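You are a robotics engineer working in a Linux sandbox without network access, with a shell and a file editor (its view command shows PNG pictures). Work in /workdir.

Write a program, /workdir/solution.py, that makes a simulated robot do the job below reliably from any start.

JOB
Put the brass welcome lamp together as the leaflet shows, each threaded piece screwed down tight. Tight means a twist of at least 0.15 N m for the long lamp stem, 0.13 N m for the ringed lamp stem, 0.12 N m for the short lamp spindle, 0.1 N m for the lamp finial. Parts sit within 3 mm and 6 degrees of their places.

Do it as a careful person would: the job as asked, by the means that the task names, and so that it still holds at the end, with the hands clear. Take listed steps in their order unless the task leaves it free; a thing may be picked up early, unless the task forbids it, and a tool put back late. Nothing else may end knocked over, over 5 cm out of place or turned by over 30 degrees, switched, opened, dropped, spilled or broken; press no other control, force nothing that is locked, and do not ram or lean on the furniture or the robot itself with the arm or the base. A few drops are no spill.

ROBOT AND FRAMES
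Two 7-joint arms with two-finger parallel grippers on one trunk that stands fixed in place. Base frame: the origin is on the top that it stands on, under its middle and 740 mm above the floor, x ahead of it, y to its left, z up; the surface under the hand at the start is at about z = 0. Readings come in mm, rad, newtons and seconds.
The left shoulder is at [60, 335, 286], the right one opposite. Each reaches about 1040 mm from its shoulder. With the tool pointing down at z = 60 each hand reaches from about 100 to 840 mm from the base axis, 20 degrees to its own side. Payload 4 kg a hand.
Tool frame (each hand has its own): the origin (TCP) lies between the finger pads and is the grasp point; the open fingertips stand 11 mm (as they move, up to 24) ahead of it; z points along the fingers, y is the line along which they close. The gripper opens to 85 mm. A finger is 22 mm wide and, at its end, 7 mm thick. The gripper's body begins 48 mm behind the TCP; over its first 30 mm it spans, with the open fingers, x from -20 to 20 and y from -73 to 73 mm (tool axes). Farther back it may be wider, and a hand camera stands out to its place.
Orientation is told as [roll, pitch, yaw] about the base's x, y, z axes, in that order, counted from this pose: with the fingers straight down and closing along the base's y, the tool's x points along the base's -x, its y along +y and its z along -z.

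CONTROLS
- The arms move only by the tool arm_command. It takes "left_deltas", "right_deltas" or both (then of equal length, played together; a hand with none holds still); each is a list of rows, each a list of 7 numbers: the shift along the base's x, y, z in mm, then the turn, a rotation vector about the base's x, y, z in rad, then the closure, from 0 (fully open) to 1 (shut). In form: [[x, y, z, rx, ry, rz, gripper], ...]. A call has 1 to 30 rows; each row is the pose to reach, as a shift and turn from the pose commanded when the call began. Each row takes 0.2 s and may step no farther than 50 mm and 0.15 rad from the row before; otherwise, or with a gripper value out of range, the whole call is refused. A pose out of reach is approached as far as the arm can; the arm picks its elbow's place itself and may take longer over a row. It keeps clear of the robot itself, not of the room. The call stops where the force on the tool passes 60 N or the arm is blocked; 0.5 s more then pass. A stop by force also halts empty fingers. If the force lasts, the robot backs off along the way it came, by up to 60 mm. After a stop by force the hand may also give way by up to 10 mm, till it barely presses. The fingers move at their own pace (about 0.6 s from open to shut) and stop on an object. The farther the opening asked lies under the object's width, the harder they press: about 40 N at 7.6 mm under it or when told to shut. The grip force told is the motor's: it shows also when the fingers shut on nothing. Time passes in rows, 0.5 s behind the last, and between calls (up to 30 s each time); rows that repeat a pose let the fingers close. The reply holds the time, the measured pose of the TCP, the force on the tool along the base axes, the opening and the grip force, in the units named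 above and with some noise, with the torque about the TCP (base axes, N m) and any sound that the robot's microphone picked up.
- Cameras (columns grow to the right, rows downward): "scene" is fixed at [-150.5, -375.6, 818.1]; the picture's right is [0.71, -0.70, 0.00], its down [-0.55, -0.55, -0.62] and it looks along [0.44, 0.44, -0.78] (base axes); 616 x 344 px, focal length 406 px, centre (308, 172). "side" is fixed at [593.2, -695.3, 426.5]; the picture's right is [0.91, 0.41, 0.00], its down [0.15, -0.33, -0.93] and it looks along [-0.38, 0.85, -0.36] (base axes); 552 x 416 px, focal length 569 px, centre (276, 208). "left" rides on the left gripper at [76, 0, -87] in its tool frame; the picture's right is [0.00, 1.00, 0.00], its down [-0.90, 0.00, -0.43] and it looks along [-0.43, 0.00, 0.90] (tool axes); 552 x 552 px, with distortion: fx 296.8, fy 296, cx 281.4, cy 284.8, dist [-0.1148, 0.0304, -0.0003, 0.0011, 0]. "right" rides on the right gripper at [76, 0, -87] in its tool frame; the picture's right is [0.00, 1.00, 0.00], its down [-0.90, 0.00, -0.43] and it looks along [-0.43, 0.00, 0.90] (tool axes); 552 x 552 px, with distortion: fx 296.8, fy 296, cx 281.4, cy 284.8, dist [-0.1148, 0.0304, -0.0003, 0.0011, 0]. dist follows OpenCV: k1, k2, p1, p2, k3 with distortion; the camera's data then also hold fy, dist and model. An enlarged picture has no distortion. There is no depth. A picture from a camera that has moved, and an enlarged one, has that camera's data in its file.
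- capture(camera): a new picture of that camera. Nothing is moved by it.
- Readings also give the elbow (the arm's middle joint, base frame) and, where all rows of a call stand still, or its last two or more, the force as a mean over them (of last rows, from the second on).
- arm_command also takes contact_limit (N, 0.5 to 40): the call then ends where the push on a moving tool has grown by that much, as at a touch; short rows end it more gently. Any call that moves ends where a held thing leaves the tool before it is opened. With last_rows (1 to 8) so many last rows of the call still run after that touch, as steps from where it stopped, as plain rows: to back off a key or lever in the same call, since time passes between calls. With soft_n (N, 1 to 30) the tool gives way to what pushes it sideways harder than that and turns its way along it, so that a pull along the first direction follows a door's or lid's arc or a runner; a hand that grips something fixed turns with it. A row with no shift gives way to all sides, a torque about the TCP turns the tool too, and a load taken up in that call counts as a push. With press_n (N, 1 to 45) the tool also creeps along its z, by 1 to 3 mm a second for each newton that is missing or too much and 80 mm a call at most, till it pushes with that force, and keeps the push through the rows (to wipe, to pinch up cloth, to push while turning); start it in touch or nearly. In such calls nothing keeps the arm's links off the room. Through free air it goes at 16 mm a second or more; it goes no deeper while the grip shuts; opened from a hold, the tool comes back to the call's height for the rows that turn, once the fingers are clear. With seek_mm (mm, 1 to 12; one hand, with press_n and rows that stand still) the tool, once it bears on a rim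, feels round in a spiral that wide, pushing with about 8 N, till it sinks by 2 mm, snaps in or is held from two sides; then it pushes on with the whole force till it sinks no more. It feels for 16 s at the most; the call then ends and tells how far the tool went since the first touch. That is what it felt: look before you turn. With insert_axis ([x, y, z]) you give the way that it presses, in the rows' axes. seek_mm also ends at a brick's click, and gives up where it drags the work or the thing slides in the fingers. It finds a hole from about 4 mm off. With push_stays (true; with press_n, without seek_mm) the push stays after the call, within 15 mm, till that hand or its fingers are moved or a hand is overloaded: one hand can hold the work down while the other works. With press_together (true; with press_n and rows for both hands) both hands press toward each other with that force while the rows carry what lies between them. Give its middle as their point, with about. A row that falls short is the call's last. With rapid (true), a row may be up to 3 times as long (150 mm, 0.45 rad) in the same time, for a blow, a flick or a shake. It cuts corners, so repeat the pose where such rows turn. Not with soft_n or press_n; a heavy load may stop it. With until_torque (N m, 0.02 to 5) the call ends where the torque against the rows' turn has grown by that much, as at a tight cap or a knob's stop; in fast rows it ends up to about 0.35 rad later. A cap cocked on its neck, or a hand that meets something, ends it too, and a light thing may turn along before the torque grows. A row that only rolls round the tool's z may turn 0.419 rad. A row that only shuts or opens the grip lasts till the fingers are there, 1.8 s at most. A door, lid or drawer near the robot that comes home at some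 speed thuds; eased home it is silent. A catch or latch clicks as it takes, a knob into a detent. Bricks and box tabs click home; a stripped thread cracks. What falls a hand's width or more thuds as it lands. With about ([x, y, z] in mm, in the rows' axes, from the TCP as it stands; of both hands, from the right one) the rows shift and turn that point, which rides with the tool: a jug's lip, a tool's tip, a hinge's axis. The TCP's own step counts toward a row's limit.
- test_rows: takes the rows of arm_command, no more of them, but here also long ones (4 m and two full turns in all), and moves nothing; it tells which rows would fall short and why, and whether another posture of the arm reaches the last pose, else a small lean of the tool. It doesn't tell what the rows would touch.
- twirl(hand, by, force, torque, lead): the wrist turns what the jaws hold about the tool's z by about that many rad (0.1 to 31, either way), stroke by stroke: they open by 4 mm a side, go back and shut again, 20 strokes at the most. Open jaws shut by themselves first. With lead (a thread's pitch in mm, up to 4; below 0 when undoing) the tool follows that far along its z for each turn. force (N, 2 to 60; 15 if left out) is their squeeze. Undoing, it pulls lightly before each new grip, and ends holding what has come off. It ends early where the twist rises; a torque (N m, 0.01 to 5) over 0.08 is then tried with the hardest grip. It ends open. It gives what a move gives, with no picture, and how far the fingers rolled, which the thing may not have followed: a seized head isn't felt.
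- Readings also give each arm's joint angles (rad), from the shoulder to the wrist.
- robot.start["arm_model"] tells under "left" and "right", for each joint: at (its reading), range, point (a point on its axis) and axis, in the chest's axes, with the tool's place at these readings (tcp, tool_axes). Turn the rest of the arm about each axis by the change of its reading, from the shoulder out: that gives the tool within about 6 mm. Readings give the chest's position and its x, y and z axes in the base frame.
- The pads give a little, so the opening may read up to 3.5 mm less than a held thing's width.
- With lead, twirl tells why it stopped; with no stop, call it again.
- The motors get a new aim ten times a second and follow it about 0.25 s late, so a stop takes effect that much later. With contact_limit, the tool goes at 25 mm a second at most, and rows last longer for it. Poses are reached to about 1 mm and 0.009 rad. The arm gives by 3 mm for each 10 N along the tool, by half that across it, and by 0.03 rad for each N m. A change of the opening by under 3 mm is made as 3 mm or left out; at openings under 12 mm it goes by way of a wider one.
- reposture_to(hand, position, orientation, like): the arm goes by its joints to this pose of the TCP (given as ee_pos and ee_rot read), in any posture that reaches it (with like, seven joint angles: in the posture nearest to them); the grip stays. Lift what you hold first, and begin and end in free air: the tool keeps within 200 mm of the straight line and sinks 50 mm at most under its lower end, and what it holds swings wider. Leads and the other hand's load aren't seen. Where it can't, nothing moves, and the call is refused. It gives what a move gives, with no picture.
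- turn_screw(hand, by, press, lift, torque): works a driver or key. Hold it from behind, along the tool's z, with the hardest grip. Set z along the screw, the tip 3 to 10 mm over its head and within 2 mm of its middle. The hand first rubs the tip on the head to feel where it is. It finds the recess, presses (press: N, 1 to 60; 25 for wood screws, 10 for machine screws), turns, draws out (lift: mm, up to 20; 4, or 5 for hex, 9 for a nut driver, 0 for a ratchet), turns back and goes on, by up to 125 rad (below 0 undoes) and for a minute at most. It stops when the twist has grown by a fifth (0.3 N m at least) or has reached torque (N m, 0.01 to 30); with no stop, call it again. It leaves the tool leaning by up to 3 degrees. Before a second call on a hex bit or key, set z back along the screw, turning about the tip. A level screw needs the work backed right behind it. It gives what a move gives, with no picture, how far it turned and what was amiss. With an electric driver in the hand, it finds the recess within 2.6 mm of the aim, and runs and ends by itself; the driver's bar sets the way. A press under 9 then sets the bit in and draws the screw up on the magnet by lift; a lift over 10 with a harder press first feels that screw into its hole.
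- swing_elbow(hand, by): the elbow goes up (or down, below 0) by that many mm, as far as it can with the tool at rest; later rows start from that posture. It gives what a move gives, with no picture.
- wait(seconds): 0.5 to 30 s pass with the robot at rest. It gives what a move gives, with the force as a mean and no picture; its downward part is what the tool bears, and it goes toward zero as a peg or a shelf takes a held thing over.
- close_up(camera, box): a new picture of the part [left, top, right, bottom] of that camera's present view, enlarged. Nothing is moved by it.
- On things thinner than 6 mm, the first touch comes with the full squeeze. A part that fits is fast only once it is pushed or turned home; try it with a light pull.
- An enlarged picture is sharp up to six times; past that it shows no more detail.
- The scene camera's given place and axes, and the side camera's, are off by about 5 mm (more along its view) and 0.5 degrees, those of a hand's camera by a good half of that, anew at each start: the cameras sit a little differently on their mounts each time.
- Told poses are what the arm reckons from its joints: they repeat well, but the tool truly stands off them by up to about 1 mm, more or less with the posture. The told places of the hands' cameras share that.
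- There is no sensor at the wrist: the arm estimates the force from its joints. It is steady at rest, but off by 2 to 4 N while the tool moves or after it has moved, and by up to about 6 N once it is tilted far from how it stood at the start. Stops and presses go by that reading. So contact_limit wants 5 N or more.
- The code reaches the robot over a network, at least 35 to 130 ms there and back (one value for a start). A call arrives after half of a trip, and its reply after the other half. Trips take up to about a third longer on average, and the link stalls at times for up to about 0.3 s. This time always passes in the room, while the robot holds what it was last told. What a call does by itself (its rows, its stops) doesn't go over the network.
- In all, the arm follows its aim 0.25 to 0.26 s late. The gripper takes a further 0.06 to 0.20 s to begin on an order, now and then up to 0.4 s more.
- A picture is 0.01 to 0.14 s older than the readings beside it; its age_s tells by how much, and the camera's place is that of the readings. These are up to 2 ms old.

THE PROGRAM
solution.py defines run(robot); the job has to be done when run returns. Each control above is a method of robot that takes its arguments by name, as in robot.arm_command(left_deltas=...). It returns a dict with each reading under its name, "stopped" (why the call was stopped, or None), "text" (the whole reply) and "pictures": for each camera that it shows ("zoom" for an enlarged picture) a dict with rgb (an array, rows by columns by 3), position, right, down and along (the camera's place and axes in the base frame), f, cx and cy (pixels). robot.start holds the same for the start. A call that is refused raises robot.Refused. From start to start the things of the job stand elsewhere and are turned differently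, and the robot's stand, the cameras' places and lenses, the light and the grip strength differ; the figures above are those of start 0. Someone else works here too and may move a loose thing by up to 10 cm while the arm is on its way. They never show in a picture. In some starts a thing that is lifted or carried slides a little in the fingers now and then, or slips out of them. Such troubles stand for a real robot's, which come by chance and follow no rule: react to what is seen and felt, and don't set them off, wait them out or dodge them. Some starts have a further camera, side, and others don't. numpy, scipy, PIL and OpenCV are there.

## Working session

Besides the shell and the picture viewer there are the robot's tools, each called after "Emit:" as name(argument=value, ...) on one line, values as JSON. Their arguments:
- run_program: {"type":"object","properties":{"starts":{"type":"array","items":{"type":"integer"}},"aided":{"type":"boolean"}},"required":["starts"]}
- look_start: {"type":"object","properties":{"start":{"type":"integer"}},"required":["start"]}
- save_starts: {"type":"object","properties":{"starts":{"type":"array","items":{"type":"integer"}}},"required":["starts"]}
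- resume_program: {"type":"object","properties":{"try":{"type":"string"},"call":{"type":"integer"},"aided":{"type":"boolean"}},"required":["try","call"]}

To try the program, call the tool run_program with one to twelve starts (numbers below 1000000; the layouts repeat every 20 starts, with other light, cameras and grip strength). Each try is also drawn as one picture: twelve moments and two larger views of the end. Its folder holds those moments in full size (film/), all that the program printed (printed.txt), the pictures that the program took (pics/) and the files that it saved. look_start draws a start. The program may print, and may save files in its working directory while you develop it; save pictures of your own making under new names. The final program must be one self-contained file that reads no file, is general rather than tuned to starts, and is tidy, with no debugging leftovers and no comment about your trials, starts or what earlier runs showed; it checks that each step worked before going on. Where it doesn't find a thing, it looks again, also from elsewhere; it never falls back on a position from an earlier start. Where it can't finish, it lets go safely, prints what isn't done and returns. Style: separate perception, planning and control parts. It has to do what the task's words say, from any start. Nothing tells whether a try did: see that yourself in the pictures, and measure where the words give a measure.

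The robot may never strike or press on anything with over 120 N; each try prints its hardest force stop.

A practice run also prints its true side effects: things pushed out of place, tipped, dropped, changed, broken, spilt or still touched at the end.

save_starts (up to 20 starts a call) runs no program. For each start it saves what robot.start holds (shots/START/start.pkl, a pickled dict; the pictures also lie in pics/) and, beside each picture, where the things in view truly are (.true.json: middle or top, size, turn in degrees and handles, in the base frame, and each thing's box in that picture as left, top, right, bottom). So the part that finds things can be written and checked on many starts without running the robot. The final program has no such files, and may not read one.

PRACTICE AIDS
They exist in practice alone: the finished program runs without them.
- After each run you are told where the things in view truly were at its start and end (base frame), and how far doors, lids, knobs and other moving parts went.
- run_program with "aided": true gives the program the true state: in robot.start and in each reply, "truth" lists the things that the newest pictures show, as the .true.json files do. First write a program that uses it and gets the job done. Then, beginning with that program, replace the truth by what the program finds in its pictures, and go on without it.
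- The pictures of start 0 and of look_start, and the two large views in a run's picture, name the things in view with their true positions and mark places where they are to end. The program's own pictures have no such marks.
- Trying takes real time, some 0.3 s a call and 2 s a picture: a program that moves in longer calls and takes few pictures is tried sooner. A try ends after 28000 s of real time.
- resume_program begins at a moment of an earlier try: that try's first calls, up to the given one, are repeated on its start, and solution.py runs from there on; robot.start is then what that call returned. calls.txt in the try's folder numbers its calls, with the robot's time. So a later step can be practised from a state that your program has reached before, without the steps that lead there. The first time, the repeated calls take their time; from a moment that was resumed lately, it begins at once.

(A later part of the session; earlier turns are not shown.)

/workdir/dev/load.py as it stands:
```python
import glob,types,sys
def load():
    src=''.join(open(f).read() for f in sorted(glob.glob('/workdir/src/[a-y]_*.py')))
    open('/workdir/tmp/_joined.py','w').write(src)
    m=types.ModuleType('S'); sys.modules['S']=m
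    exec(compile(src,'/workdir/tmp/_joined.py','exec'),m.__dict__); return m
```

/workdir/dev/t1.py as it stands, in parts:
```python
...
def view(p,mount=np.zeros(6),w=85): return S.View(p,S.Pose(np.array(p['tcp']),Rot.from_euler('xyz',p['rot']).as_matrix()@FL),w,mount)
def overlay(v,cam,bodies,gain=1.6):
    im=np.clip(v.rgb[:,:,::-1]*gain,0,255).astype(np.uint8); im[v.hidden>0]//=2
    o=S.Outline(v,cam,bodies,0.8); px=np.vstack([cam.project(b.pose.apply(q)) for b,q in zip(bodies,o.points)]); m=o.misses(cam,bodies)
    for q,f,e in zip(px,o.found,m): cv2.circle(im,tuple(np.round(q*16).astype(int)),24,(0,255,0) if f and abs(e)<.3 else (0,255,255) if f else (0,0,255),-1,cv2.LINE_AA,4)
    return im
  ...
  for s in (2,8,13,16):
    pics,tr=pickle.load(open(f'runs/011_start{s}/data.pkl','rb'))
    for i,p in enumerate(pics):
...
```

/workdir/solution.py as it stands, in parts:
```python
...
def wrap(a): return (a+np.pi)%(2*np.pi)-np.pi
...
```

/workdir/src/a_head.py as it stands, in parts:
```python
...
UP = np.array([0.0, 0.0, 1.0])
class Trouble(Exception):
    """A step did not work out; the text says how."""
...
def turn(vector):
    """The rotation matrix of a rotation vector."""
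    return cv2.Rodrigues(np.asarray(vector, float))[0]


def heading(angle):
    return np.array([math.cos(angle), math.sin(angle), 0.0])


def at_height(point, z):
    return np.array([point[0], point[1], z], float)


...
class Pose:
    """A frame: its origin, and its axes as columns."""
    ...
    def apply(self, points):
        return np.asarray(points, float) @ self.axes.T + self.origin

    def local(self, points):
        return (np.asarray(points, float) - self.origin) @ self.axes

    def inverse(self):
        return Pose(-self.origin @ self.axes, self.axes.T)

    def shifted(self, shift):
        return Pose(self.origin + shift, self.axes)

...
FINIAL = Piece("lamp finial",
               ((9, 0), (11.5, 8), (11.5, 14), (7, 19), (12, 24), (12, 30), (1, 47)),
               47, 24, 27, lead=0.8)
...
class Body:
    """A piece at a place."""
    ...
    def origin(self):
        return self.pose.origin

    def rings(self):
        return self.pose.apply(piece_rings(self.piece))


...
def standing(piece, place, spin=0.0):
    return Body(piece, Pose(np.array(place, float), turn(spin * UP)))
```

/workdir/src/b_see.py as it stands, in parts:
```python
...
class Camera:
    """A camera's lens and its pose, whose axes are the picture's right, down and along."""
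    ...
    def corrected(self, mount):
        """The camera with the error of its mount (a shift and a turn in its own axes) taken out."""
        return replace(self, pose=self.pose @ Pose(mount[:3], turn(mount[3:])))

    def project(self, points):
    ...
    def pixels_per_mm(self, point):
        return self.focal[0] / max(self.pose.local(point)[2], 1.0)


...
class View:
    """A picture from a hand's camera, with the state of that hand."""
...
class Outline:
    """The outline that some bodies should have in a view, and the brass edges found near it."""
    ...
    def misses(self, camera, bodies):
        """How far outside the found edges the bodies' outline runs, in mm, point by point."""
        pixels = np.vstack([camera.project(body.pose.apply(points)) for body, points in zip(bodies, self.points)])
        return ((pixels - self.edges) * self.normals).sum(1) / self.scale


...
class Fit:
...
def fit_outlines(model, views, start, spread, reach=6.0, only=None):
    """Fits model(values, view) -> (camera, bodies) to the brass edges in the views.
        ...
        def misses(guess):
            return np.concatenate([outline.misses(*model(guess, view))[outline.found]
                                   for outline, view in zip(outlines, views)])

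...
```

```bash
cd /workdir && cat > src/d_plan.py <<'EOF'


# --------------------------------------------------------------------------------------------------
# Planning
# --------------------------------------------------------------------------------------------------

SIDES = {"left": 1, "right": -1}
TOOL_DOWN = np.diag([-1.0, 1.0, -1.0])
UPPER_ARM, FOREARM, WRIST_TO_TOOL = 420.8, 314.3, 309.6
FULL_OPENING = 85.0
TOP_HEIGHT = 350.0          # of the grasp point: the hand and its load pass over anything there


def shoulder(side):
    return np.array([60.0, 330.0 * SIDES[side], 286.0])


def bearing(side, point):
    """The direction in which the point lies from that side's shoulder."""
    return math.atan2(point[1] - shoulder(side)[1], point[0] - shoulder(side)[0])


def tool_pose(side, position, roll=math.pi, tilt=0.0):
    """The hand pointing down at a position, tilted about the line along which it closes.

    Roll counts from the arm's direction: at pi the camera faces away from the shoulder and the
    wrist is in the middle of its range.
    """
    yaw = bearing(side, position) + roll
    return Pose(np.array(position, float), turn(yaw * UP) @ turn((0, tilt, 0)) @ TOOL_DOWN)


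def lean_of(axis):
    """The rotation vector that tips the vertical into the given direction."""
    hinge = np.cross(UP, axis)
    return hinge * math.atan2(np.linalg.norm(hinge), axis[2]) / max(np.linalg.norm(hinge), 1e-9)


def roll_and_lean(side, pose):
    lean = lean_of(-pose.axes[:, 2])
    level = turn(-lean) @ pose.axes @ TOOL_DOWN
    return (math.atan2(level[1, 0], level[0, 0]) - bearing(side, pose.origin)) % (2 * math.pi), lean


def upright_joints(side, pose):
    """The joint angles for a hand that points down with the elbow straight above the arm."""
    out, up = gap(pose.origin, shoulder(side)), pose.origin[2] + WRIST_TO_TOOL - shoulder(side)[2]
    elbow = math.acos((out ** 2 + up ** 2 - UPPER_ARM ** 2 - FOREARM ** 2) / (2 * UPPER_ARM * FOREARM))
    pitch = math.atan2(out, up) - math.atan2(FOREARM * math.sin(elbow), UPPER_ARM + FOREARM * math.cos(elbow))
    sign, roll = SIDES[side], roll_and_lean(side, pose)[0]
    return [-sign * bearing(side, pose.origin), pitch, 0.0, elbow, 0.0, math.pi - pitch - elbow, sign * (math.pi - roll)]


def reach_margin(side, pose):
    """By how much the pose lies within what the arm reaches with ease; below 0 it doesn't."""
    wrist = pose.apply((0, 0, -WRIST_TO_TOOL))
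    stretch = np.linalg.norm(wrist - shoulder(side))
    across = -SIDES[side] * min(pose.origin[1], wrist[1], key=lambda y: SIDES[side] * y)
    return min(stretch - 256, 715 - stretch, gap(wrist, shoulder(side)) - 150, 260 - across)


def sweep(side, start, end, start_roll=None, step=45.0, swing=0.14):
    """Poses from start to end that set off and arrive gently and keep away from the shoulder."""
    (roll, lean), (end_roll, end_lean) = roll_and_lean(side, start), roll_and_lean(side, end)
    roll = roll if start_roll is None else start_roll
    bearings = bearing(side, start.origin), bearing(side, end.origin)
    radii = gap(start.origin, shoulder(side)), gap(end.origin, shoulder(side))
    length = math.hypot(np.linalg.norm(end.origin - start.origin), 0.5 * max(radii) * (bearings[1] - bearings[0]))
    angle = abs(end_roll + bearings[1] - roll - bearings[0]) + np.linalg.norm(end_lean - lean)
    count = math.ceil(4 / 3 * max(length / step, angle / swing, 0.1))
    times = np.arange(1, count + 1) / count
    shares = (np.minimum(times, 0.25) ** 2 * 2 + np.clip(times - 0.25, 0, 0.5)
              + 0.125 - np.minimum(1 - times, 0.25) ** 2 * 2) * 4 / 3
    poses = []
    for share in shares:
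        def blend(first, last):
            return first + share * (last - first)
        position = at_height(shoulder(side) + blend(*radii) * heading(blend(*bearings)),
                             blend(start.origin[2], end.origin[2]))
        poses.append(Pose(position, turn(blend(lean, end_lean)) @ tool_pose(side, position, blend(roll, end_roll)).axes))
    return poses
EOF
cat > src/f_arm.py <<'EOF'


# --------------------------------------------------------------------------------------------------
# Control: one arm
# --------------------------------------------------------------------------------------------------

class Arm:
    """One arm with its gripper and its camera."""

    def __init__(self, robot, side):
        self.robot, self.side = robot, side
        self.mount = np.zeros(6)        # the error of the camera's told pose
        self.calibrated = False
        self.closure = 0.0
        self.held = None                # a Body in the tool frame
        self.reading = robot.start
        self.aim, self.aim_readings = self.pose, 1
        camera = Camera.of(robot.start["pictures"][side])
        self.rig = replace(camera, pose=self.pose.inverse() @ camera.pose)

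    def read(self, name):
        return self.reading[f"{self.side}_{name}"]

    @property
    def pose(self):
        axes = Rotation.from_euler("xyz", self.read("ee_rot")).as_matrix() @ TOOL_DOWN
        return Pose(np.array(self.read("ee_pos"), float), axes)

    @property
    def opening(self):
        return float(self.read("grip_width"))

    @property
    def roll(self):
        """The hand's roll, in the turn that the wrist joint is really in."""
        by_joint = math.pi - SIDES[self.side] * self.read("joint angles")[6]
        return by_joint + wrap(roll_and_lean(self.side, self.aim)[0] - by_joint)

    @property
    def load(self):
        return Body(self.held.piece, self.pose @ self.held.pose) if self.held else None

    def _note(self, reply, aim=None):
        """Takes a reply's readings. The aim is known as the running mean of the poses reached."""
        self.reading = reply
        if aim is None or np.linalg.norm(self.pose.origin - aim.origin) > 4:
            self.aim, self.aim_readings = self.pose, 1
            return reply
        self.aim_readings = min(self.aim_readings + 1, 8)
        twist = Rotation.from_matrix(self.pose.axes @ aim.axes.T).as_rotvec()
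        self.aim = Pose(aim.origin + (self.pose.origin - aim.origin) / self.aim_readings,
                        turn(twist / self.aim_readings) @ aim.axes)
        return reply

    def _rows(self, poses):
        return [[*map(float, pose.origin - self.aim.origin),
                 *map(float, Rotation.from_matrix(pose.axes @ self.aim.axes.T).as_rotvec()), self.closure]
                for pose in poses]

    def _command(self, poses, **options):
        """Plays the poses in one call, and tells why it stopped early, if it did."""
        reply = self.robot.arm_command(**{f"{self.side}_deltas": self._rows(poses)}, **options)
        stopped = reply["stopped"] or ("out of reach" if "out of reach" in reply["text"] else None)
        self._note(reply, None if stopped else poses[-1])
        return stopped

    def follow(self, poses):
        for first in range(0, len(poses), 30):
            stopped = self._command(poses[first:first + 30])
            if stopped:
                raise Trouble(f"the {self.side} arm stopped on its way: {stopped}")

    def path(self, goals, step=45.0):
        """The poses that lead through the goals, one after the other."""
        poses, start, roll = [], self.aim, self.roll
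        for goal in goals:
            poses += sweep(self.side, start, goal, roll, step)
            start, roll = goal, None
        return poses

    def move(self, *goals):
        self.follow(self.path(goals, 30.0 if self.held else 45.0) + [goals[-1]])

    def can_pass(self, *goals):
        poses = self.path(goals)
        chosen = poses[::-math.ceil(len(poses) / 28)][::-1]
        return "fall short" not in self.robot.test_rows(**{f"{self.side}_deltas": self._rows(chosen)})["text"]

    def feel_to(self, goal, limit, step=4.0):
        """Goes straight to the goal unless it touches something first. Tells whether it touched."""
        while True:
            start = self.aim.origin
            count = max(1, math.ceil(np.linalg.norm(goal.origin - start) / step))
            poses = [Pose(start + (goal.origin - start) * (k + 1) / count, goal.axes) for k in range(min(count, 30))]
            if self._command(poses, contact_limit=limit):
                return True
            if count <= 30:
                return False

    def set_opening(self, opening):
        self.closure = float(np.clip(1 - opening / FULL_OPENING, 0, 1))
        self._command([self.aim] * 2)

    def stand_upright(self, pose):
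        """Goes to the pose by the joints, with the elbow straight above the arm."""
        orientation = Rotation.from_matrix(pose.axes @ TOOL_DOWN).as_euler("xyz")
        self._note(self.robot.reposture_to(hand=self.side, position=pose.origin.tolist(),
                                           orientation=orientation.tolist(), like=upright_joints(self.side, pose)))

    def camera_at(self, pose):
        return replace(self.rig, pose=pose @ self.rig.pose).corrected(self.mount)

    def look(self):
        picture = self.robot.capture(camera=self.side)["pictures"][self.side]
        return View(picture, self.pose, self.opening, self.mount, self.load)

    def look_closely(self, bodies, margin=8.0, past_load=True):
        """An enlarged picture of where the bodies are thought to be."""
        camera = self.camera_at(self.pose)
        pixels = np.vstack([camera.project(body.rings()).reshape(-1, 2) for body in bodies])
        low, high = np.clip(pixels.min(0), 0, PICTURE_SIZE), np.clip(pixels.max(0), 0, PICTURE_SIZE)
        half = int(np.clip((high - low).max() / 2 + margin * camera.pixels_per_mm(bodies[-1].origin), 46, 276))
        column, row = np.clip((low + high) / 2, half, PICTURE_SIZE - half).astype(int).tolist()
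        reply = self.robot.close_up(camera=self.side, box=[column - half, row - half, column + half, row + half])
        return View(reply["pictures"]["zoom"], self.pose, self.opening, self.mount, self.load if past_load else None)
EOF
cat > dev/build.py <<'EOF'
import glob,sys
src=''.join(open(f).read() for f in sorted(glob.glob('/workdir/src/[a-y]_*.py')))
for f in sys.argv[1:]: src+='\n\n'+open(f).read()
open('/workdir/solution.py','w').write(src); compile(src,'solution.py','exec'); print(src.count('\n'),'lines')
EOF
cat > dev/x_orbit.py <<'EOF'
import pickle
_init=View.__init__
def _keep(self,picture,tool,opening,mount,held=None):
    _init(self,picture,tool,opening,mount,held); self.raw=(picture,tool.origin,tool.axes,opening)
View.__init__=_keep
def run(robot):
    T={t['name']:t for t in robot.start['truth']}
    arms={s:Arm(robot,s) for s in SIDES}; data=[]
    for a in arms.values(): a.follow([a.aim.shifted(UP*(380-a.aim.origin[2])*k/5) for k in range(1,6)])
    for s,a in arms.items(): a.stand_upright(tool_pose(s,(300,390*SIDES[s],400)))
    for s,a in arms.items():
        for P in ((170,160),(300,300),(440,170)):
            a.move(tool_pose(s,(P[0],P[1]*SIDES[s],350),math.pi-bearing(s,(P[0],P[1]*SIDES[s]))))
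            r=robot.capture(camera=s); T.update({t['name']:t for t in r['truth']})
            data.append((s,'wide',(r['pictures'][s],a.pose.origin,a.pose.axes,85)))
        a.move(tool_pose(s,(300,390*SIDES[s],400)))
    s='left' if T['lamp foot']['centre'][1]>0 else 'right'; a=arms[s]
    for pc in PIECES:
        c=at_height(T[pc.name]['centre'],0)
        plan=[(r,x,z) for r in (math.pi-2.1,math.pi,math.pi+2.1) for x,z in ((76,115),(-10,115),(20,260))] if pc in(FOOT,) else [(math.pi,76,115),(math.pi,-10,115),(math.pi-1.5,-110,112),(math.pi+1.5,-160,112)]
        a.move(Pose(at_height(a.aim.origin,max(150,a.aim.origin[2])),a.aim.axes))
        for roll,x,z in plan:
            g=tool_pose(s,at_height(c,z),roll); g=g.shifted(-x*g.axes[:,0])
            if reach_margin(s,g)<0 or g.origin[0]>520 or gap(g.origin,(0,0))<170 or not a.can_pass(g): print('skip',pc.name,x); continue
            a.move(g); print(pc.name,np.round(a.pose.origin-g.origin,1),np.round(a.aim.origin-g.origin,1),a.read('joint angles')[2],a.reading['clock'])
            data.append((s,pc.name,a.look_closely([standing(pc,c)],12).raw))
    r=robot.swing_elbow(hand=s,by=300); print(r['text'])
    pickle.dump((data,T),open('data.pkl','wb'))
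EOF
python3 dev/build.py dev/x_orbit.py
```

```text
624 lines
```

Emit:
run_program(starts=[19,7], aided=true)

```text
start 19: the program ran to its end; ended at 178 s after 127 calls; force stops 0; side effects: none; picture: runs/012_start19/film.png
truly, at the start (base frame, mm): lamp foot middle [436.0, 299.0, 30.0], turned -132.0 degrees; lamp drip dish middle [204.0, -58.0, 8.0], turned -38.0 degrees; wide lamp collar middle [203.0, -219.0, 6.0], turned -5.0 degrees; lamp oil bowl middle [385.0, -150.0, 12.0], turned 81.0 degrees; small lamp collar middle [322.0, 151.0, 6.0], turned 5.0 degrees; long lamp stem middle [345.0, 63.0, 40.0], turned 109.0 degrees; ringed lamp stem middle [305.0, 337.0, 40.0], turned 85.0 degrees; short lamp spindle middle [461.0, 13.0, 25.0], turned 3.0 degrees; lamp finial middle [199.0, 133.0, 24.0], turned 37.0 degrees; lamp leaflet middle [659.0, 65.0, 133.0], turned -90.0 degrees
truly, at the end (base frame, mm): lamp foot middle [436.0, 299.0, 30.0], turned -132.0 degrees; lamp drip dish middle [204.0, -58.0, 8.0], turned -38.0 degrees; wide lamp collar middle [203.0, -219.0, 6.0], turned -5.0 degrees; lamp oil bowl middle [385.0, -150.0, 12.0], turned 81.0 degrees; small lamp collar middle [322.0, 151.0, 6.0], turned 5.0 degrees; long lamp stem middle [345.0, 63.0, 40.0], turned 109.0 degrees; ringed lamp stem middle [305.0, 337.0, 40.0], turned 85.0 degrees; short lamp spindle middle [461.0, 13.0, 25.0], turned 3.0 degrees; lamp finial middle [199.0, 133.0, 24.0], turned 37.0 degrees; lamp leaflet middle [659.0, 65.0, 133.0], turned -90.0 degrees; switch module middle [270.0, -410.0, 17.0], turned -90.0 degrees; switch module middle [270.0, -340.0, 17.0], turned -90.0 degrees; pilot light module middle [360.0,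 -410.0, 16.0], turned -90.0 degrees; bell push module middle [360.0, -340.0, 17.0], turned -90.0 degrees; switch module middle [270.0, -480.0, 17.0], turned -90.0 degrees; fuse holder module middle [360.0, -480.0, 18.0], turned -90.0 degrees
0.] 0.431 65.7
lamp foot [-0.5  0.2 -0.3] [-0.1  0.  -0. ] 0.445 67.4
lamp foot [-0.4 -0.4  0.3] [-0.1 -0.   0. ] 0.513 69.6
skip lamp drip dish 76
skip lamp drip dish -10
skip lamp drip dish -110
lamp drip dish [-0.5  0.3 -0.6] [-0.1  0.  -0.1] -0.017 75.5
long lamp stem [ 0.2 -0.3  0.1] [ 0. -0.  0.] -0.291 80.0
long lamp stem [-0.2 -0.2 -0.2] [-0. -0. -0.] -0.272 81.7
long lamp stem [-0.1  0.4  0.3] [-0.  0.  0.] -0.667 85.9
long lamp stem [-0.4  0.2  0.3] [-0.  0.  0.] 0.159 92.8
wide lamp collar [ 0.2 -0.   0.1] [ 0. -0.  0.] -0.379 99.2
wide lamp collar [-0.2  0.1  0.1] [-0.  0.  0.] -0.361 101.2
skip wide lamp collar -110
wide lamp collar [ 0.2  0.2 -0.2] [ 0.  0. -0.] 0.005 105.5
skip ringed lamp stem 76
ringed lamp stem [-0.4 -0.2  0. ] [-0. -0.  0.] -0.003 111.7
ringed lamp stem [ 0.7 -0.4  0.4] [ 0.1 -0.1  0. ] -0.417 115.9
ringed lamp stem [0.5 0.3 0.3] [0.1 0.  0. ] 0.452 122.8
lamp oil bowl [ 0.3 -0.3 -0.1] [ 0. -0. -0.] -0.265 130.0
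lamp oil bowl [ 0.5 -0.1 -0.1] [ 0.1 -0.  -0. ] -0.251 131.8
lamp oil bowl [-0.1 -0.  -0.7] [-0.  -0.  -0.1] -0.604 136.0
skip lamp oil bowl -160
short lamp spindle [-0.3 -0.   0.5] [-0.  -0.   0.1] -0.194 141.9
short lamp spindle [ 0.4  0.4 -0.2] [ 0.   0.1 -0. ] -0.182 143.7
short lamp spindle [ 0.5 -0.4  0.2] [ 0.1 -0.   0. ] -0.557 147.8
skip short lamp spindle -160
small lamp collar [-0.   0.  -0.2] [-0.  0. -0.] -0.236 153.3
small lamp collar [-0.2 -0.1  0.1] [-0. -0.  0.] -0.208 155.0
small lamp collar [ 0.2 -0.3  0. ] [ 0. -0.  0.] -0.616 159.2
small lamp collar [ 0.3 -0.1 -0.4] [ 0. -0. -0.] 0.227 166.1
skip lamp finial 76
lamp finial [-0.2 -0.1 -0.4] [-0. -0. -0.] -0.318 172.2
skip lamp finial -110
lamp finial [-0.2  0.1  0.1] [-0.  0.  0.] 0.126 176.3
clock: 177.5
left_ee_pos: [335.7, 215.9, 112.2]
left_ee_rot: [0.0, 0.002, -2.6]
left_contact_force: [-0.3, -0.2, 1.1]
left_ft_torque: [0.0, -0.1, -0.16]
left_grip_width: 85.2
left_grasp_force: 0.1
left_joint angles: [0.494, 0.309, 0.126, 2.265, -0.066, 0.571, -0.857]
left_elbow: [176.0, 273.9, 686.0]
left hand out of reach, approached as far as the arm can: row 1
right_ee_pos: [299.7, -389.9, 400.1]
right_ee_rot: [0.0, 0.0, 2.899]
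right_contact_force: [-0.4, -1.2, -0.5]
right_ft_torque: [0.1, 0.02, -0.03]
right_grip_width: 85.2
right_grasp_force: 0.0
right_joint angles: [-0.278, -0.159, -0.023, 1.703, -0.003, 1.599, 0.012]
right_elbow: [-6.0, -317.0, 701.0]
chest position: [-0.0, 0.0, 285.8]
chest axes: [[1.0, 0.0, 0.0], [0.0, 1.0, 0.0], [0.0, 0.0, 1.0]]

start 7: the program ran to its end; ended at 172 s after 133 calls; force stops 0; side effects: none; picture: runs/012_start7/film.png
truly, at the start (base frame, mm): lamp foot middle [335.0, -144.0, 30.0], turned -103.0 degrees; lamp drip dish middle [185.0, 93.0, 8.0], turned -7.0 degrees; wide lamp collar middle [237.0, -273.0, 6.0], turned 173.0 degrees; lamp oil bowl middle [360.0, -325.0, 12.0], turned -173.0 degrees; small lamp collar middle [389.0, 9.0, 6.0], turned -108.0 degrees; long lamp stem middle [223.0, -50.0, 40.0], turned 30.0 degrees; ringed lamp stem middle [318.0, 100.0, 40.0], turned -25.0 degrees; short lamp spindle middle [329.0, -26.0, 25.0], turned 136.0 degrees; lamp finial middle [413.0, 181.0, 24.0], turned -89.0 degrees; lamp leaflet middle [597.0, -78.0, 133.0], turned -94.0 degrees; bell push module middle [310.0, -440.0, 17.0], turned -90.0 degrees; cover frame middle [405.0, -510.0, 4.0], turned -90.0 degrees; pilot light module middle [310.0, -510.0, 16.0], turned -90.0 degrees; switch module middle [220.0, -440.0, 17.0], turned -90.0 degrees; switch module middle [220.0, -510.0, 17.0], turned -90.0 degrees; fuse holder module middle [310.0, -580.0, 18.0], turned -90.0 degrees
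truly, at the end (base frame, mm): lamp foot middle [261.0, -154.0, 30.0], turned -104.0 degrees; lamp drip dish middle [185.0, 93.0, 8.0], turned -7.0 degrees; wide lamp collar middle [237.0, -273.0, 6.0], turned 173.0 degrees; lamp oil bowl middle [360.0, -325.0, 12.0], turned -173.0 degrees; small lamp collar middle [389.0, 9.0, 6.0], turned -108.0 degrees; long lamp stem middle [223.0, -50.0, 40.0], turned 30.0 degrees; ringed lamp stem middle [318.0, 100.0, 40.0], turned -25.0 degrees; short lamp spindle middle [329.0, -26.0, 25.0], turned 136.0 degrees; lamp finial middle [413.0, 181.0, 24.0], turned -89.0 degrees; lamp leaflet middle [597.0, -78.0, 133.0], turned -94.0 degrees
0.  -0. ] -0.391 61.7
lamp foot [ 0.1 -0.2 -0.3] [ 0. -0. -0.] -0.461 63.6
skip lamp drip dish 76
lamp drip dish [0.2 0.3 0.1] [0. 0. 0.] 0.127 68.3
lamp drip dish [ 0.1  0.1 -0.4] [ 0.  0. -0.] 0.527 72.2
skip lamp drip dish -160
long lamp stem [ 0.4 -0.2  0.1] [ 0.1 -0.   0. ] 0.215 76.9
long lamp stem [0.6 0.6 0.1] [0.1 0.1 0. ] 0.243 78.4
long lamp stem [-0.1  0.5 -0.2] [-0.   0.1 -0. ] 0.656 82.3
skip long lamp stem -160
skip wide lamp collar 76
skip wide lamp collar -10
wide lamp collar [-0.3 -0.4  0.6] [-0.  -0.1  0.1] 0.983 86.3
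wide lamp collar [ 0.2  0.4 -0.5] [ 0.   0.1 -0.1] 0.084 93.1
ringed lamp stem [-0.4 -0.  -0.3] [-0. -0. -0.] 0.246 96.7
ringed lamp stem [0.3 0.1 0. ] [0. 0. 0.] 0.23 98.2
ringed lamp stem [ 0.   0.2 -0.3] [ 0.  0. -0.] 0.613 102.2
ringed lamp stem [ 0.3  0.1 -0.2] [ 0.  0. -0.] -0.145 108.9
lamp oil bowl [ 0.2 -0.4  0.2] [ 0.  -0.1  0. ] 0.583 115.8
lamp oil bowl [0.8 0.  0. ] [0.1 0.  0. ] 0.564 117.3
lamp oil bowl [-0.4  0.6  0. ] [-0.1  0.1  0. ] 0.96 121.2
lamp oil bowl [-0.1  0.3 -0.3] [-0.  0. -0.] 0.117 127.9
short lamp spindle [-0.3  0.2 -0.4] [-0.  0. -0.] 0.216 131.4
short lamp spindle [-0.1  0.3  0.1] [-0.  0.  0.] 0.227 132.9
short lamp spindle [-0.1 -0.5 -0.1] [-0.  -0.1 -0. ] 0.632 136.8
short lamp spindle [0.  0.1 0. ] [0. 0. 0.] -0.194 143.6
small lamp collar [-0.2 -0.2 -0.1] [-0. -0. -0.] 0.211 148.7
small lamp collar [ 0.3 -0.1  0. ] [ 0. -0.  0.] 0.201 150.2
small lamp collar [-0.3  0.  -0.2] [-0.  0. -0.] 0.595 154.1
small lamp collar [0.  0.2 0.3] [0. 0. 0.] -0.195 161.0
lamp finial [0.1 0.3 0.5] [0.  0.  0.1] 0.145 165.6
lamp finial [0.  0.2 0.3] [0. 0. 0.] 0.141 167.1
lamp finial [-0.  -0.1 -0.2] [-0. -0. -0.] 0.471 171.1
skip lamp finial -160
clock: 172.2
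left_ee_pos: [299.9, 389.9, 400.2]
left_ee_rot: [-0.002, 0.0, -2.897]
left_contact_force: [2.7, -0.4, 0.0]
left_ft_torque: [0.24, 0.32, -0.03]
left_grip_width: 85.3
left_grasp_force: 0.0
left_joint angles: [-0.279, -0.159, -0.024, 1.703, -0.002, 1.597, 0.012]
left_elbow: [-6.0, 317.0, 700.9]
right_ee_pos: [507.8, 125.0, 112.1]
right_ee_rot: [-0.002, 0.0, 2.609]
right_contact_force: [-0.4, -2.1, -1.1]
right_ft_torque: [0.22, -0.07, 0.02]
right_grip_width: 85.3
right_grasp_force: 0.1
right_joint angles: [0.944, 0.965, 0.379, 0.981, -0.326, 1.246, -1.147]
right_elbow: [268.1, -52.0, 523.2]
right hand out of reach, approached as far as the arm can: row 1
chest position: [0.1, 0.2, 285.8]
chest axes: [[1.0, 0.0, 0.0], [0.0, 1.0, 0.0], [0.0, 0.0, 1.0]]
```

```bash
cd /workdir && cat > dev/t2.py <<'EOF'
import sys; sys.path.insert(0,'dev')
from t1 import *
def mk(raw,mount=np.zeros(6)): return S.View(raw[0],S.Pose(raw[1],raw[2]),raw[3],mount)
if __name__=='__main__':
  ims=[]
  for s in (19,7):
    data,T=pickle.load(open(f'runs/012_start{s}/data.pkl','rb'))
    V=[mk(r) for h,t,r in data if t=='lamp foot']; c=T['lamp foot']['centre']
    model=lambda x,v:(v.told.corrected(x[:6]),[S.standing(S.FOOT,[x[6],x[7],0])])
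    t=time.time(); f=S.fit_outlines(model,V,[0]*6+c[:2],[3,3,4,.006,.006,.006,10,10],8)
    print(s,len(V),np.round(f.values,4),f.support,time.time()-t); mount=f.values[:6]
    for h,t,r in data:
        if t=='wide': continue
        v=mk(r,mount); pc=P[t]; c=T[t]['centre']
        model=lambda x,v:(v.camera,[S.standing(pc,[x[0],x[1],x[3]],x[2])])
        f=max((S.fit_outlines(model,[v],[c[0],c[1],a,0],[10,10,1,.5]) for a in ((0,.4,.8) if pc.spouts else (0,))),key=lambda f:f.support)
        print('  ',t[:14],np.round(f.values-[c[0],c[1],0,0],2),round(f.support,2),round(f.agreement,2))
        if t in('lamp finial','lamp foot','short lamp spindle') and v.tool.local(S.at_height(c,0))[0]<-50 or t=='lamp finial': ims.append(cv2.resize(overlay(v,*model(f.values,v)),(400,400),interpolation=cv2.INTER_AREA))
  ims=(ims+[ims[0]*0]*8)[:8]; cv2.imwrite('tmp/m1.png',np.vstack([np.hstack(ims[i:i+4]) for i in (0,4)]))
EOF
python3 dev/t2.py
```

```text
19 9 [-3.497200e+00  2.563000e-01  4.082000e-01 -3.800000e-03  1.100000e-03
  3.100000e-03  4.364242e+02  2.993669e+02] 0.8931860036832413 0.2205824851989746
   lamp foot [ 0.5   0.34  0.07 -0.02] 1.0 1.0
   lamp foot [ 0.49  0.58  0.22 -0.06] 0.88 0.88
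   lamp foot [-0.03  0.95 -0.54  0.08] 1.0 1.0
   lamp foot [ 0.42  0.37  0.4  -0.1 ] 1.0 1.0
   lamp foot [ 0.67  0.4  -0.08  0.02] 0.83 0.83
   lamp foot [ 0.43  0.28 -0.44  0.06] 1.0 1.0
   lamp foot [ 0.58  0.53 -0.3   0.08] 1.0 1.0
   lamp foot [ 0.39  0.32  0.07 -0.03] 0.95 0.95
   lamp foot [ 0.32  0.3  -0.61  0.09] 1.0 1.0
   lamp drip dish [ 1.85  1.23  7.2  -1.95] 0.84 0.84
   long lamp stem [ 1.08  0.74 -1.93  0.63] 1.0 1.0
   long lamp stem [ 0.32  1.    0.65 -0.41] 0.61 0.61
   long lamp stem [ 1.37  1.39 -0.17  0.09] 0.75 0.75
   long lamp stem [-0.33 -0.4   2.08 -0.44] 0.84 0.84
   wide lamp coll [ 0.38  0.48 -3.46  0.91] 1.0 1.0
   wide lamp coll [ 0.34  0.43 -3.5   0.93] 0.82 0.82
   wide lamp coll [ 0.5   0.73 -2.6   0.88] 0.89 0.89
   ringed lamp st [-0.27  0.59  2.41 -1.02] 0.85 0.86
   ringed lamp st [-0.03  2.86  2.79 -1.32] 0.9 0.9
   ringed lamp st [ 0.02 -0.67  0.47 -0.05] 0.63 0.63
   lamp oil bowl [-3.92  1.69 -0.16  0.1 ] 1.0 1.0
   lamp oil bowl [-3.77  1.42 -0.15  0.27] 0.97 0.97
   lamp oil bowl [-4.48  1.33 -0.16  0.71] 0.79 0.79
   short lamp spi [ 0.08  1.05  3.03 -0.81] 1.0 1.0
   short lamp spi [-0.14  1.   -0.45  0.2 ] 0.79 0.79
   short lamp spi [0.38 2.07 0.13 0.11] 0.92 0.92
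   small lamp col [ 0.17  0.43 -4.15  1.09] 1.0 1.0
   small lamp col [ 0.26  0.47 -3.3   0.89] 0.85 0.85
   small lamp col [-0.18  0.35 -4.37  1.31] 0.9 0.9
   small lamp col [ 0.27  0.32 -3.4   1.12] 0.95 0.95
   lamp finial [ 1.98 -1.13  0.03 -0.02] 0.31 0.31
   lamp finial [ 1.97 -0.04 -0.26  0.1 ] 0.36 0.41
7 9 [ 1.161000e-01 -9.937000e-01  4.186900e+00 -1.000000e-04 -4.000000e-04
 -3.000000e-04  3.361380e+02 -1.452092e+02] 0.11009174311926606 0.2177445888519287
   lamp foot [ 1.14 -1.21 -0.02  0.01] 1.0 1.0
   lamp foot [0. 0. 0. 0.] 0.0 0.0
   lamp foot [0. 0. 0. 0.] 0.0 0.0
   lamp foot [0. 0. 0. 0.] 0.0 0.0
   lamp foot [0. 0. 0. 0.] 0.0 0.0
   lamp foot [0. 0. 0. 0.] 0.0 0.0
   lamp foot [0. 0. 0. 0.] 0.0 0.0
   lamp foot [0. 0. 0. 0.] 0.0 0.0
   lamp foot [0. 0. 0. 0.] 0.0 0.0
   lamp drip dish [-0.63  3.81 11.07 -2.99] 0.82 0.82
   lamp drip dish [ 2.6   1.17 12.65 -3.45] 0.67 0.67
   long lamp stem [-0.15  2.85 -1.07  0.37] 1.0 1.0
   long lamp stem [-0.04  2.91  1.31 -0.5 ] 0.63 0.63
   long lamp stem [ 1.94  0.48  2.19 -0.74] 0.77 0.77
   wide lamp coll [ 1.09 -0.86  1.18 -0.37] 0.9 0.9
   wide lamp coll [-1.73  3.21  1.59 -0.5 ] 0.92 0.92
   ringed lamp st [ 0.14  3.09  2.23 -0.74] 1.0 1.0
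   ringed lamp st [ 0.34  3.28  2.56 -0.98] 0.79 0.79
   ringed lamp st [ 1.83  1.34  3.52 -1.78] 0.78 0.78
   ringed lamp st [-2.23  2.54  0.21 -0.02] 0.56 0.56
   lamp oil bowl [ 3.21 -2.77  0.45  0.04] 1.0 1.0
   lamp oil bowl [ 3.41 -3.4   0.44 -0.06] 0.92 0.92
   lamp oil bowl [ 1.9  -7.66  0.44 -0.64] 0.81 0.81
   lamp oil bowl [ 0.37 -0.42  0.44 -0.95] 0.82 0.82
   short lamp spi [ 0.34  3.3   2.92 -0.8 ] 1.0 1.0
   short lamp spi [ 0.93  3.09 -0.93  0.36] 0.84 0.84
   short lamp spi [ 2.33  0.3   0.91 -0.41] 0.93 0.93
   short lamp spi [-2.02  1.97  1.88 -0.95] 0.88 0.88
   small lamp col [ 0.49  3.29 -5.16  1.38] 1.0 1.0
   small lamp col [ 0.97  3.08 -2.98  0.83] 0.86 0.86
   small lamp col [ 2.7  -0.3  -0.26  0.04] 0.88 0.88
   small lamp col [-2.58  2.87  1.31 -0.42] 0.91 0.91
   lamp finial [-1.11  2.07  0.07 -0.02] 0.28 0.28
   lamp finial [ 1.12  4.58 -0.04  0.  ] 0.3 0.31
   lamp finial [ 2.8  -0.33  0.19 -0.06] 0.32 0.39
```

View /workdir/tmp/m1.png

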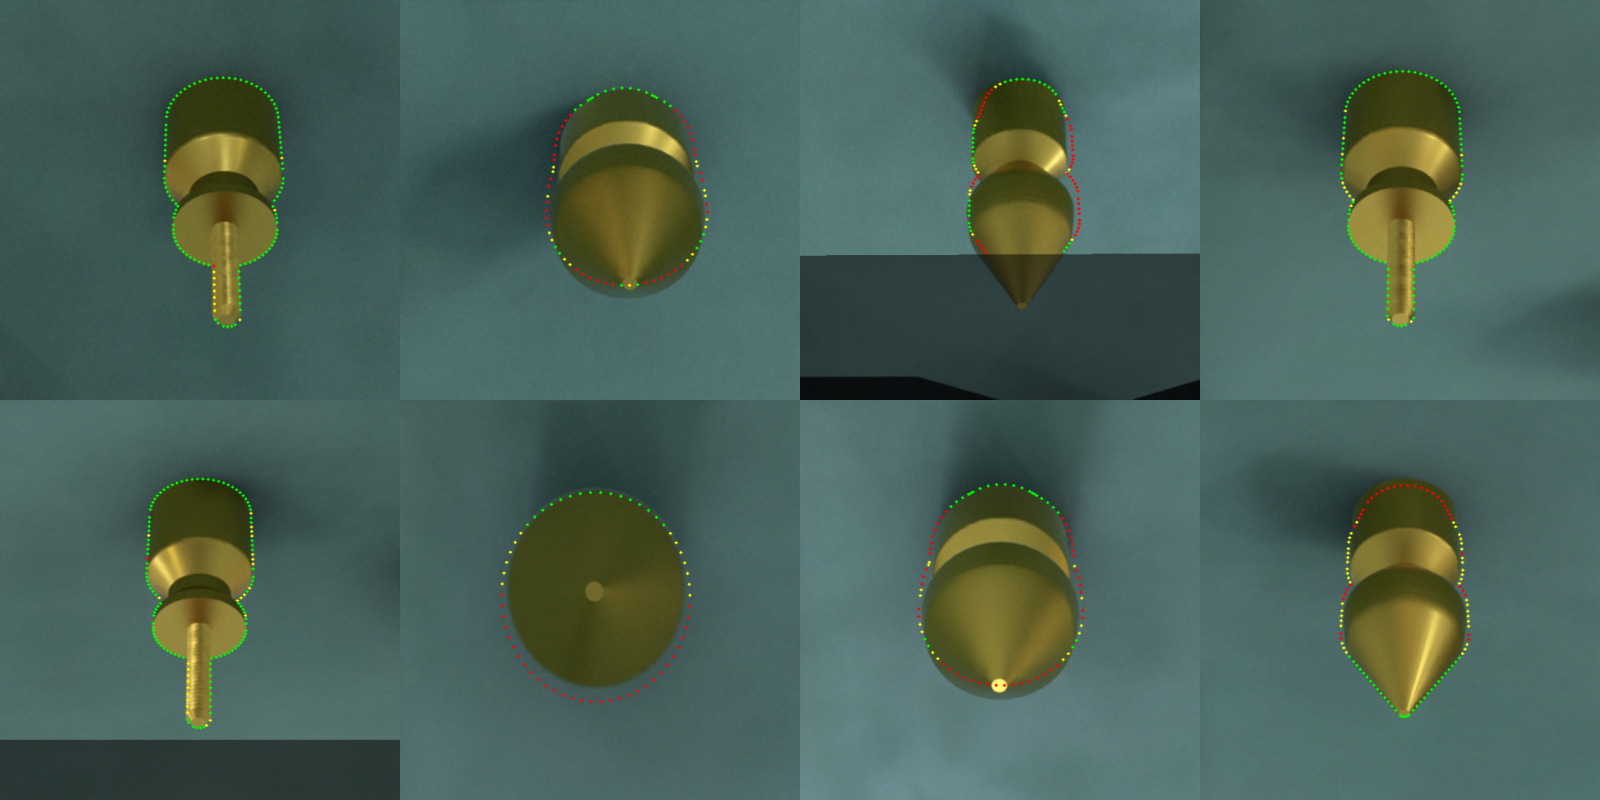

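```bash
cd /workdir && python3 - <<'EOF'
s=open('src/a_head.py').read()
s=s.replace("turn(spin * UP)))","turn(spin * UP) if piece.spouts else np.eye(3)))")
s=s.replace("((9, 0), (11.5, 8), (11.5, 14), (7, 19), (12, 24), (12, 30), (1, 47))","((11.5, 0), (11.5, 13), (6.5, 18), (11, 25), (11, 30), (1, 47))")
open('src/a_head.py','w').write(s)
EOF
cat > dev/profiles.py <<'EOF'
import sys,glob; sys.path.insert(0,'dev')
from t2 import *
import dataclasses
obs=[]  # (group, piece name, raw view, start xy, tight)
for s in (19,7):
    data,T=pickle.load(open(f'runs/012_start{s}/data.pkl','rb'))
    for i,(h,t,r) in enumerate(d for d in data if d[1]!='wide'):
        if s==7 and t=='lamp foot' and i>0: continue
        obs.append((f'{s}',t,mk(r),T[t]['centre'][:2]))
for s in (2,8,13,16):
    pics,T=pickle.load(open(f'runs/011_start{s}/data.pkl','rb'))
    for p in pics:
        if p['tag']!='wide': obs.append((f'{s}{p["hand"][0]}',p['tag'],view(p),T[p['tag']]['centre'][:2]))
for f in sys.argv[1:]:
    for g,t,r,c in pickle.load(open(f,'rb')): obs.append((f+g,t,mk(r),c))
idx={}; x0=[]; sg=[]
def block(k,v,s):
    if k not in idx: idx[k]=np.arange(len(x0),len(x0)+len(v)); x0.extend(v); sg.extend(s)
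    return idx[k]
for pc in S.PIECES:
    pr=np.array(pc.profile,float); s=np.full(pr.shape,0.5 if pc.name not in('lamp finial','lamp drip dish') else 1.5); s[pr[:,1]==0,1]=.15; s[-1,1]=.15
    block(pc.name,list(pr.ravel()),list(s.ravel()))
sel=[]
for i,(g,t,v,c) in enumerate(obs):
    pc=P[t]; a=0
    if pc.spouts:
        f=max((S.fit_outlines(lambda x,v:(v.camera,[S.standing(pc,[x[0],x[1],x[3]],x[2])]),[v],[c[0],c[1],a,0],[10,10,1,3]) for a in (0,.4,.8)),key=lambda f:f.support); a=f.values[2]; c=f.values[:2]
    e=0.25 if v.camera.pose.origin[2]<260 else 0.5
    sel.append(np.concatenate([block(g,[0]*6,[3,3,4,.006,.006,.006]),block((g,t),[c[0],c[1],a],[3,3,1]),block(i,[0,0,0],[e,e,e]),idx[t]]))
x0=np.array(x0,float); sg=np.array(sg,float); x=x0.copy()
def setup(y,v,pc):
    return v.told.corrected(y[:6]),S.standing(pc,[y[6]+y[9],y[7]+y[10],y[11]],y[8])
for reach in (7,5,4,3,2,1.5,1.2,1,.8,.6,.6,.5,.5):
    pcs={t:dataclasses.replace(P[t],profile=tuple(map(tuple,x[idx[t]].reshape(-1,2)))) for t in P}
    H=np.eye(len(x)); b=(x-x0)/sg; stat={}
    for (g,t,v,c),ii in zip(obs,sel):
        y=x[ii]; pc=pcs[t]; cam,body=setup(y,v,pc); o=S.Outline(v,cam,[body],reach)
        pts=o.points[0]; rr=np.hypot(pts[:,0],pts[:,1]); pr=np.array(pc.profile); rz=np.stack([np.minimum(rr,pr[:,0].max()),pts[:,2]],1)
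        A,B=pr[:-1],pr[1:]; u=np.clip(((rz[:,None]-A)*(B-A)).sum(2)/((B-A)**2).sum(1),0,1); d=np.linalg.norm(rz[:,None]-A-u[...,None]*(B-A),axis=2); k=d.argmin(1); u=u[np.arange(len(k)),k]
        def res(yy):
            dv=(yy[12:]-y[12:]).reshape(-1,2); dd=dv[k]*(1-u[:,None])+dv[k+1]*u[:,None]
            o.points=[np.column_stack([pts[:,:2]*(1+dd[:,0]/rr)[:,None],pts[:,2]+dd[:,1]])]
            c_,b_=setup(yy,v,pc); return o.misses(c_,[b_])[o.found]
        r=res(y); J=np.stack([(res(y+e)-r)*100 for e in np.diag(sg[ii]/100)],1)
        if reach>2.5: J[:,12:]=0
        w=1/(1+(r/(.5*reach))**2)**2/(0.2*max(1,3/o.scale.mean()))**2 if len(r) else r
        H[np.ix_(ii,ii)]+=(J.T*w)@J; b[ii]+=(J.T*w)@r; stat.setdefault(t,[]).append((o.found.mean(),np.sqrt(np.mean(r**2)) if len(r) else 0))
    x=x-np.linalg.solve(H,b)*sg
C=np.sqrt(np.diag(np.linalg.inv(H)))*sg
for t in P: print(t,np.round(np.mean(stat[t],0),2),'\n   ',', '.join(f'({r:.1f}{"?"*int(a>.25)}, {z:.1f}{"?"*int(b>.25)})' for (r,z),(a,b) in zip(x[idx[t]].reshape(-1,2),C[idx[t]].reshape(-1,2))))
for g in sorted({o[0] for o in obs}): print(g,np.round(x[idx[g]][:3],1),np.round(x[idx[g]][3:]*1000,1))
print('view errors rms',np.round(np.sqrt(np.mean([x[idx[i]]**2 for i in range(len(obs)) if obs[i][0] in('19','7')],0)),2))
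EOF
time python3 dev/profiles.py
```

```text
lamp foot [1.   0.06] 
    (54.3, 0.7?), (55.0, 5.9), (46.0?, 9.0?), (35.0?, 19.0?), (19.0?, 27.0?), (14.6?, 30.0?), (14.6?, 35.0?), (4.8?, 35.0?), (4.8?, 59.0?), (3.8?, 60.0)
lamp drip dish [1.   0.06] 
    (14.5?, 0.0), (57.8, 9.0?), (58.2, 11.6?), (14.5?, 4.0?), (14.5?, 16.0)
long lamp stem [0.95 0.13] 
    (15.7, 0.1), (15.9, 6.0), (8.3?, 17.6?), (14.5, 25.2), (14.8, 42.3), (7.8?, 50.5?), (12.8, 55.4), (12.9, 58.9), (4.2, 60.0?), (3.8, 79.1), (3.0?, 80.0)
wide lamp collar [0.94 0.11] 
    (6.0?, 0.0), (24.8, 1.4), (25.2, 10.8), (6.0?, 12.0)
ringed lamp stem [0.98 0.14] 
    (13.6, 0.0), (13.9, 4.9), (9.7?, 13.9?), (12.5, 16.9), (12.9, 29.2), (8.0?, 32.0?), (8.0?, 35.0?), (12.5, 38.1), (12.9, 47.9), (3.0, 48.0?), (3.0, 79.0), (2.2?, 80.0)
lamp oil bowl [0.98 0.13] 
    (25.0?, 0.0), (43.4, 15.4), (43.3, 16.1), (11.5?, 4.0?), (11.5?, 23.0)
short lamp spindle [0.96 0.1 ] 
    (11.8, 0.1), (11.8, 16.1), (7.0?, 21.0?), (7.0?, 24.0?), (9.7, 27.1?), (10.2, 29.3), (2.6, 29.0?), (2.5, 48.0), (1.8, 49.1)
small lamp collar [0.96 0.11] 
    (4.0?, 0.0), (17.8, 1.5), (18.1, 9.9), (4.0?, 11.0)
lamp finial [0.9  0.16] 
    (10.8, -0.0), (10.9, 14.0), (6.6?, 17.9?), (11.4, 25.1), (10.9, 31.8), (1.0, 47.1)
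13l [-1.7 -1.3 -0.2] [-4.   5.2  2.6]
13r [-0.7 -0.3  2.4] [ 0.2  2.5 -1.1]
16l [-1.  -0.4  2.3] [-1.2 -4.3 -2.7]
16r [ 2.9  0.2 -0.5] [ 2.7 -5.5  0.4]
19 [-3.3  0.7  0.6] [-1.6  0.2  3. ]
2l [3.3 0.7 3.4] [-0.5 -1.6  1.8]
2r [ 0.9  1.6 -2.2] [-0.9  1.2  6.4]
7 [ 1.5 -0.1  4.8] [-6.3 -2.3  1.4]
8l [ 0.1 -1.2 -2.2] [2.1 1.  0.6]
8r [ 1.6  1.1 -0.6] [-0.2  0.6 -0.7]
view errors rms [0.15 0.14 0.16]
real	0m9.617s
user	0m8.977s
sys	0m0.902s
```

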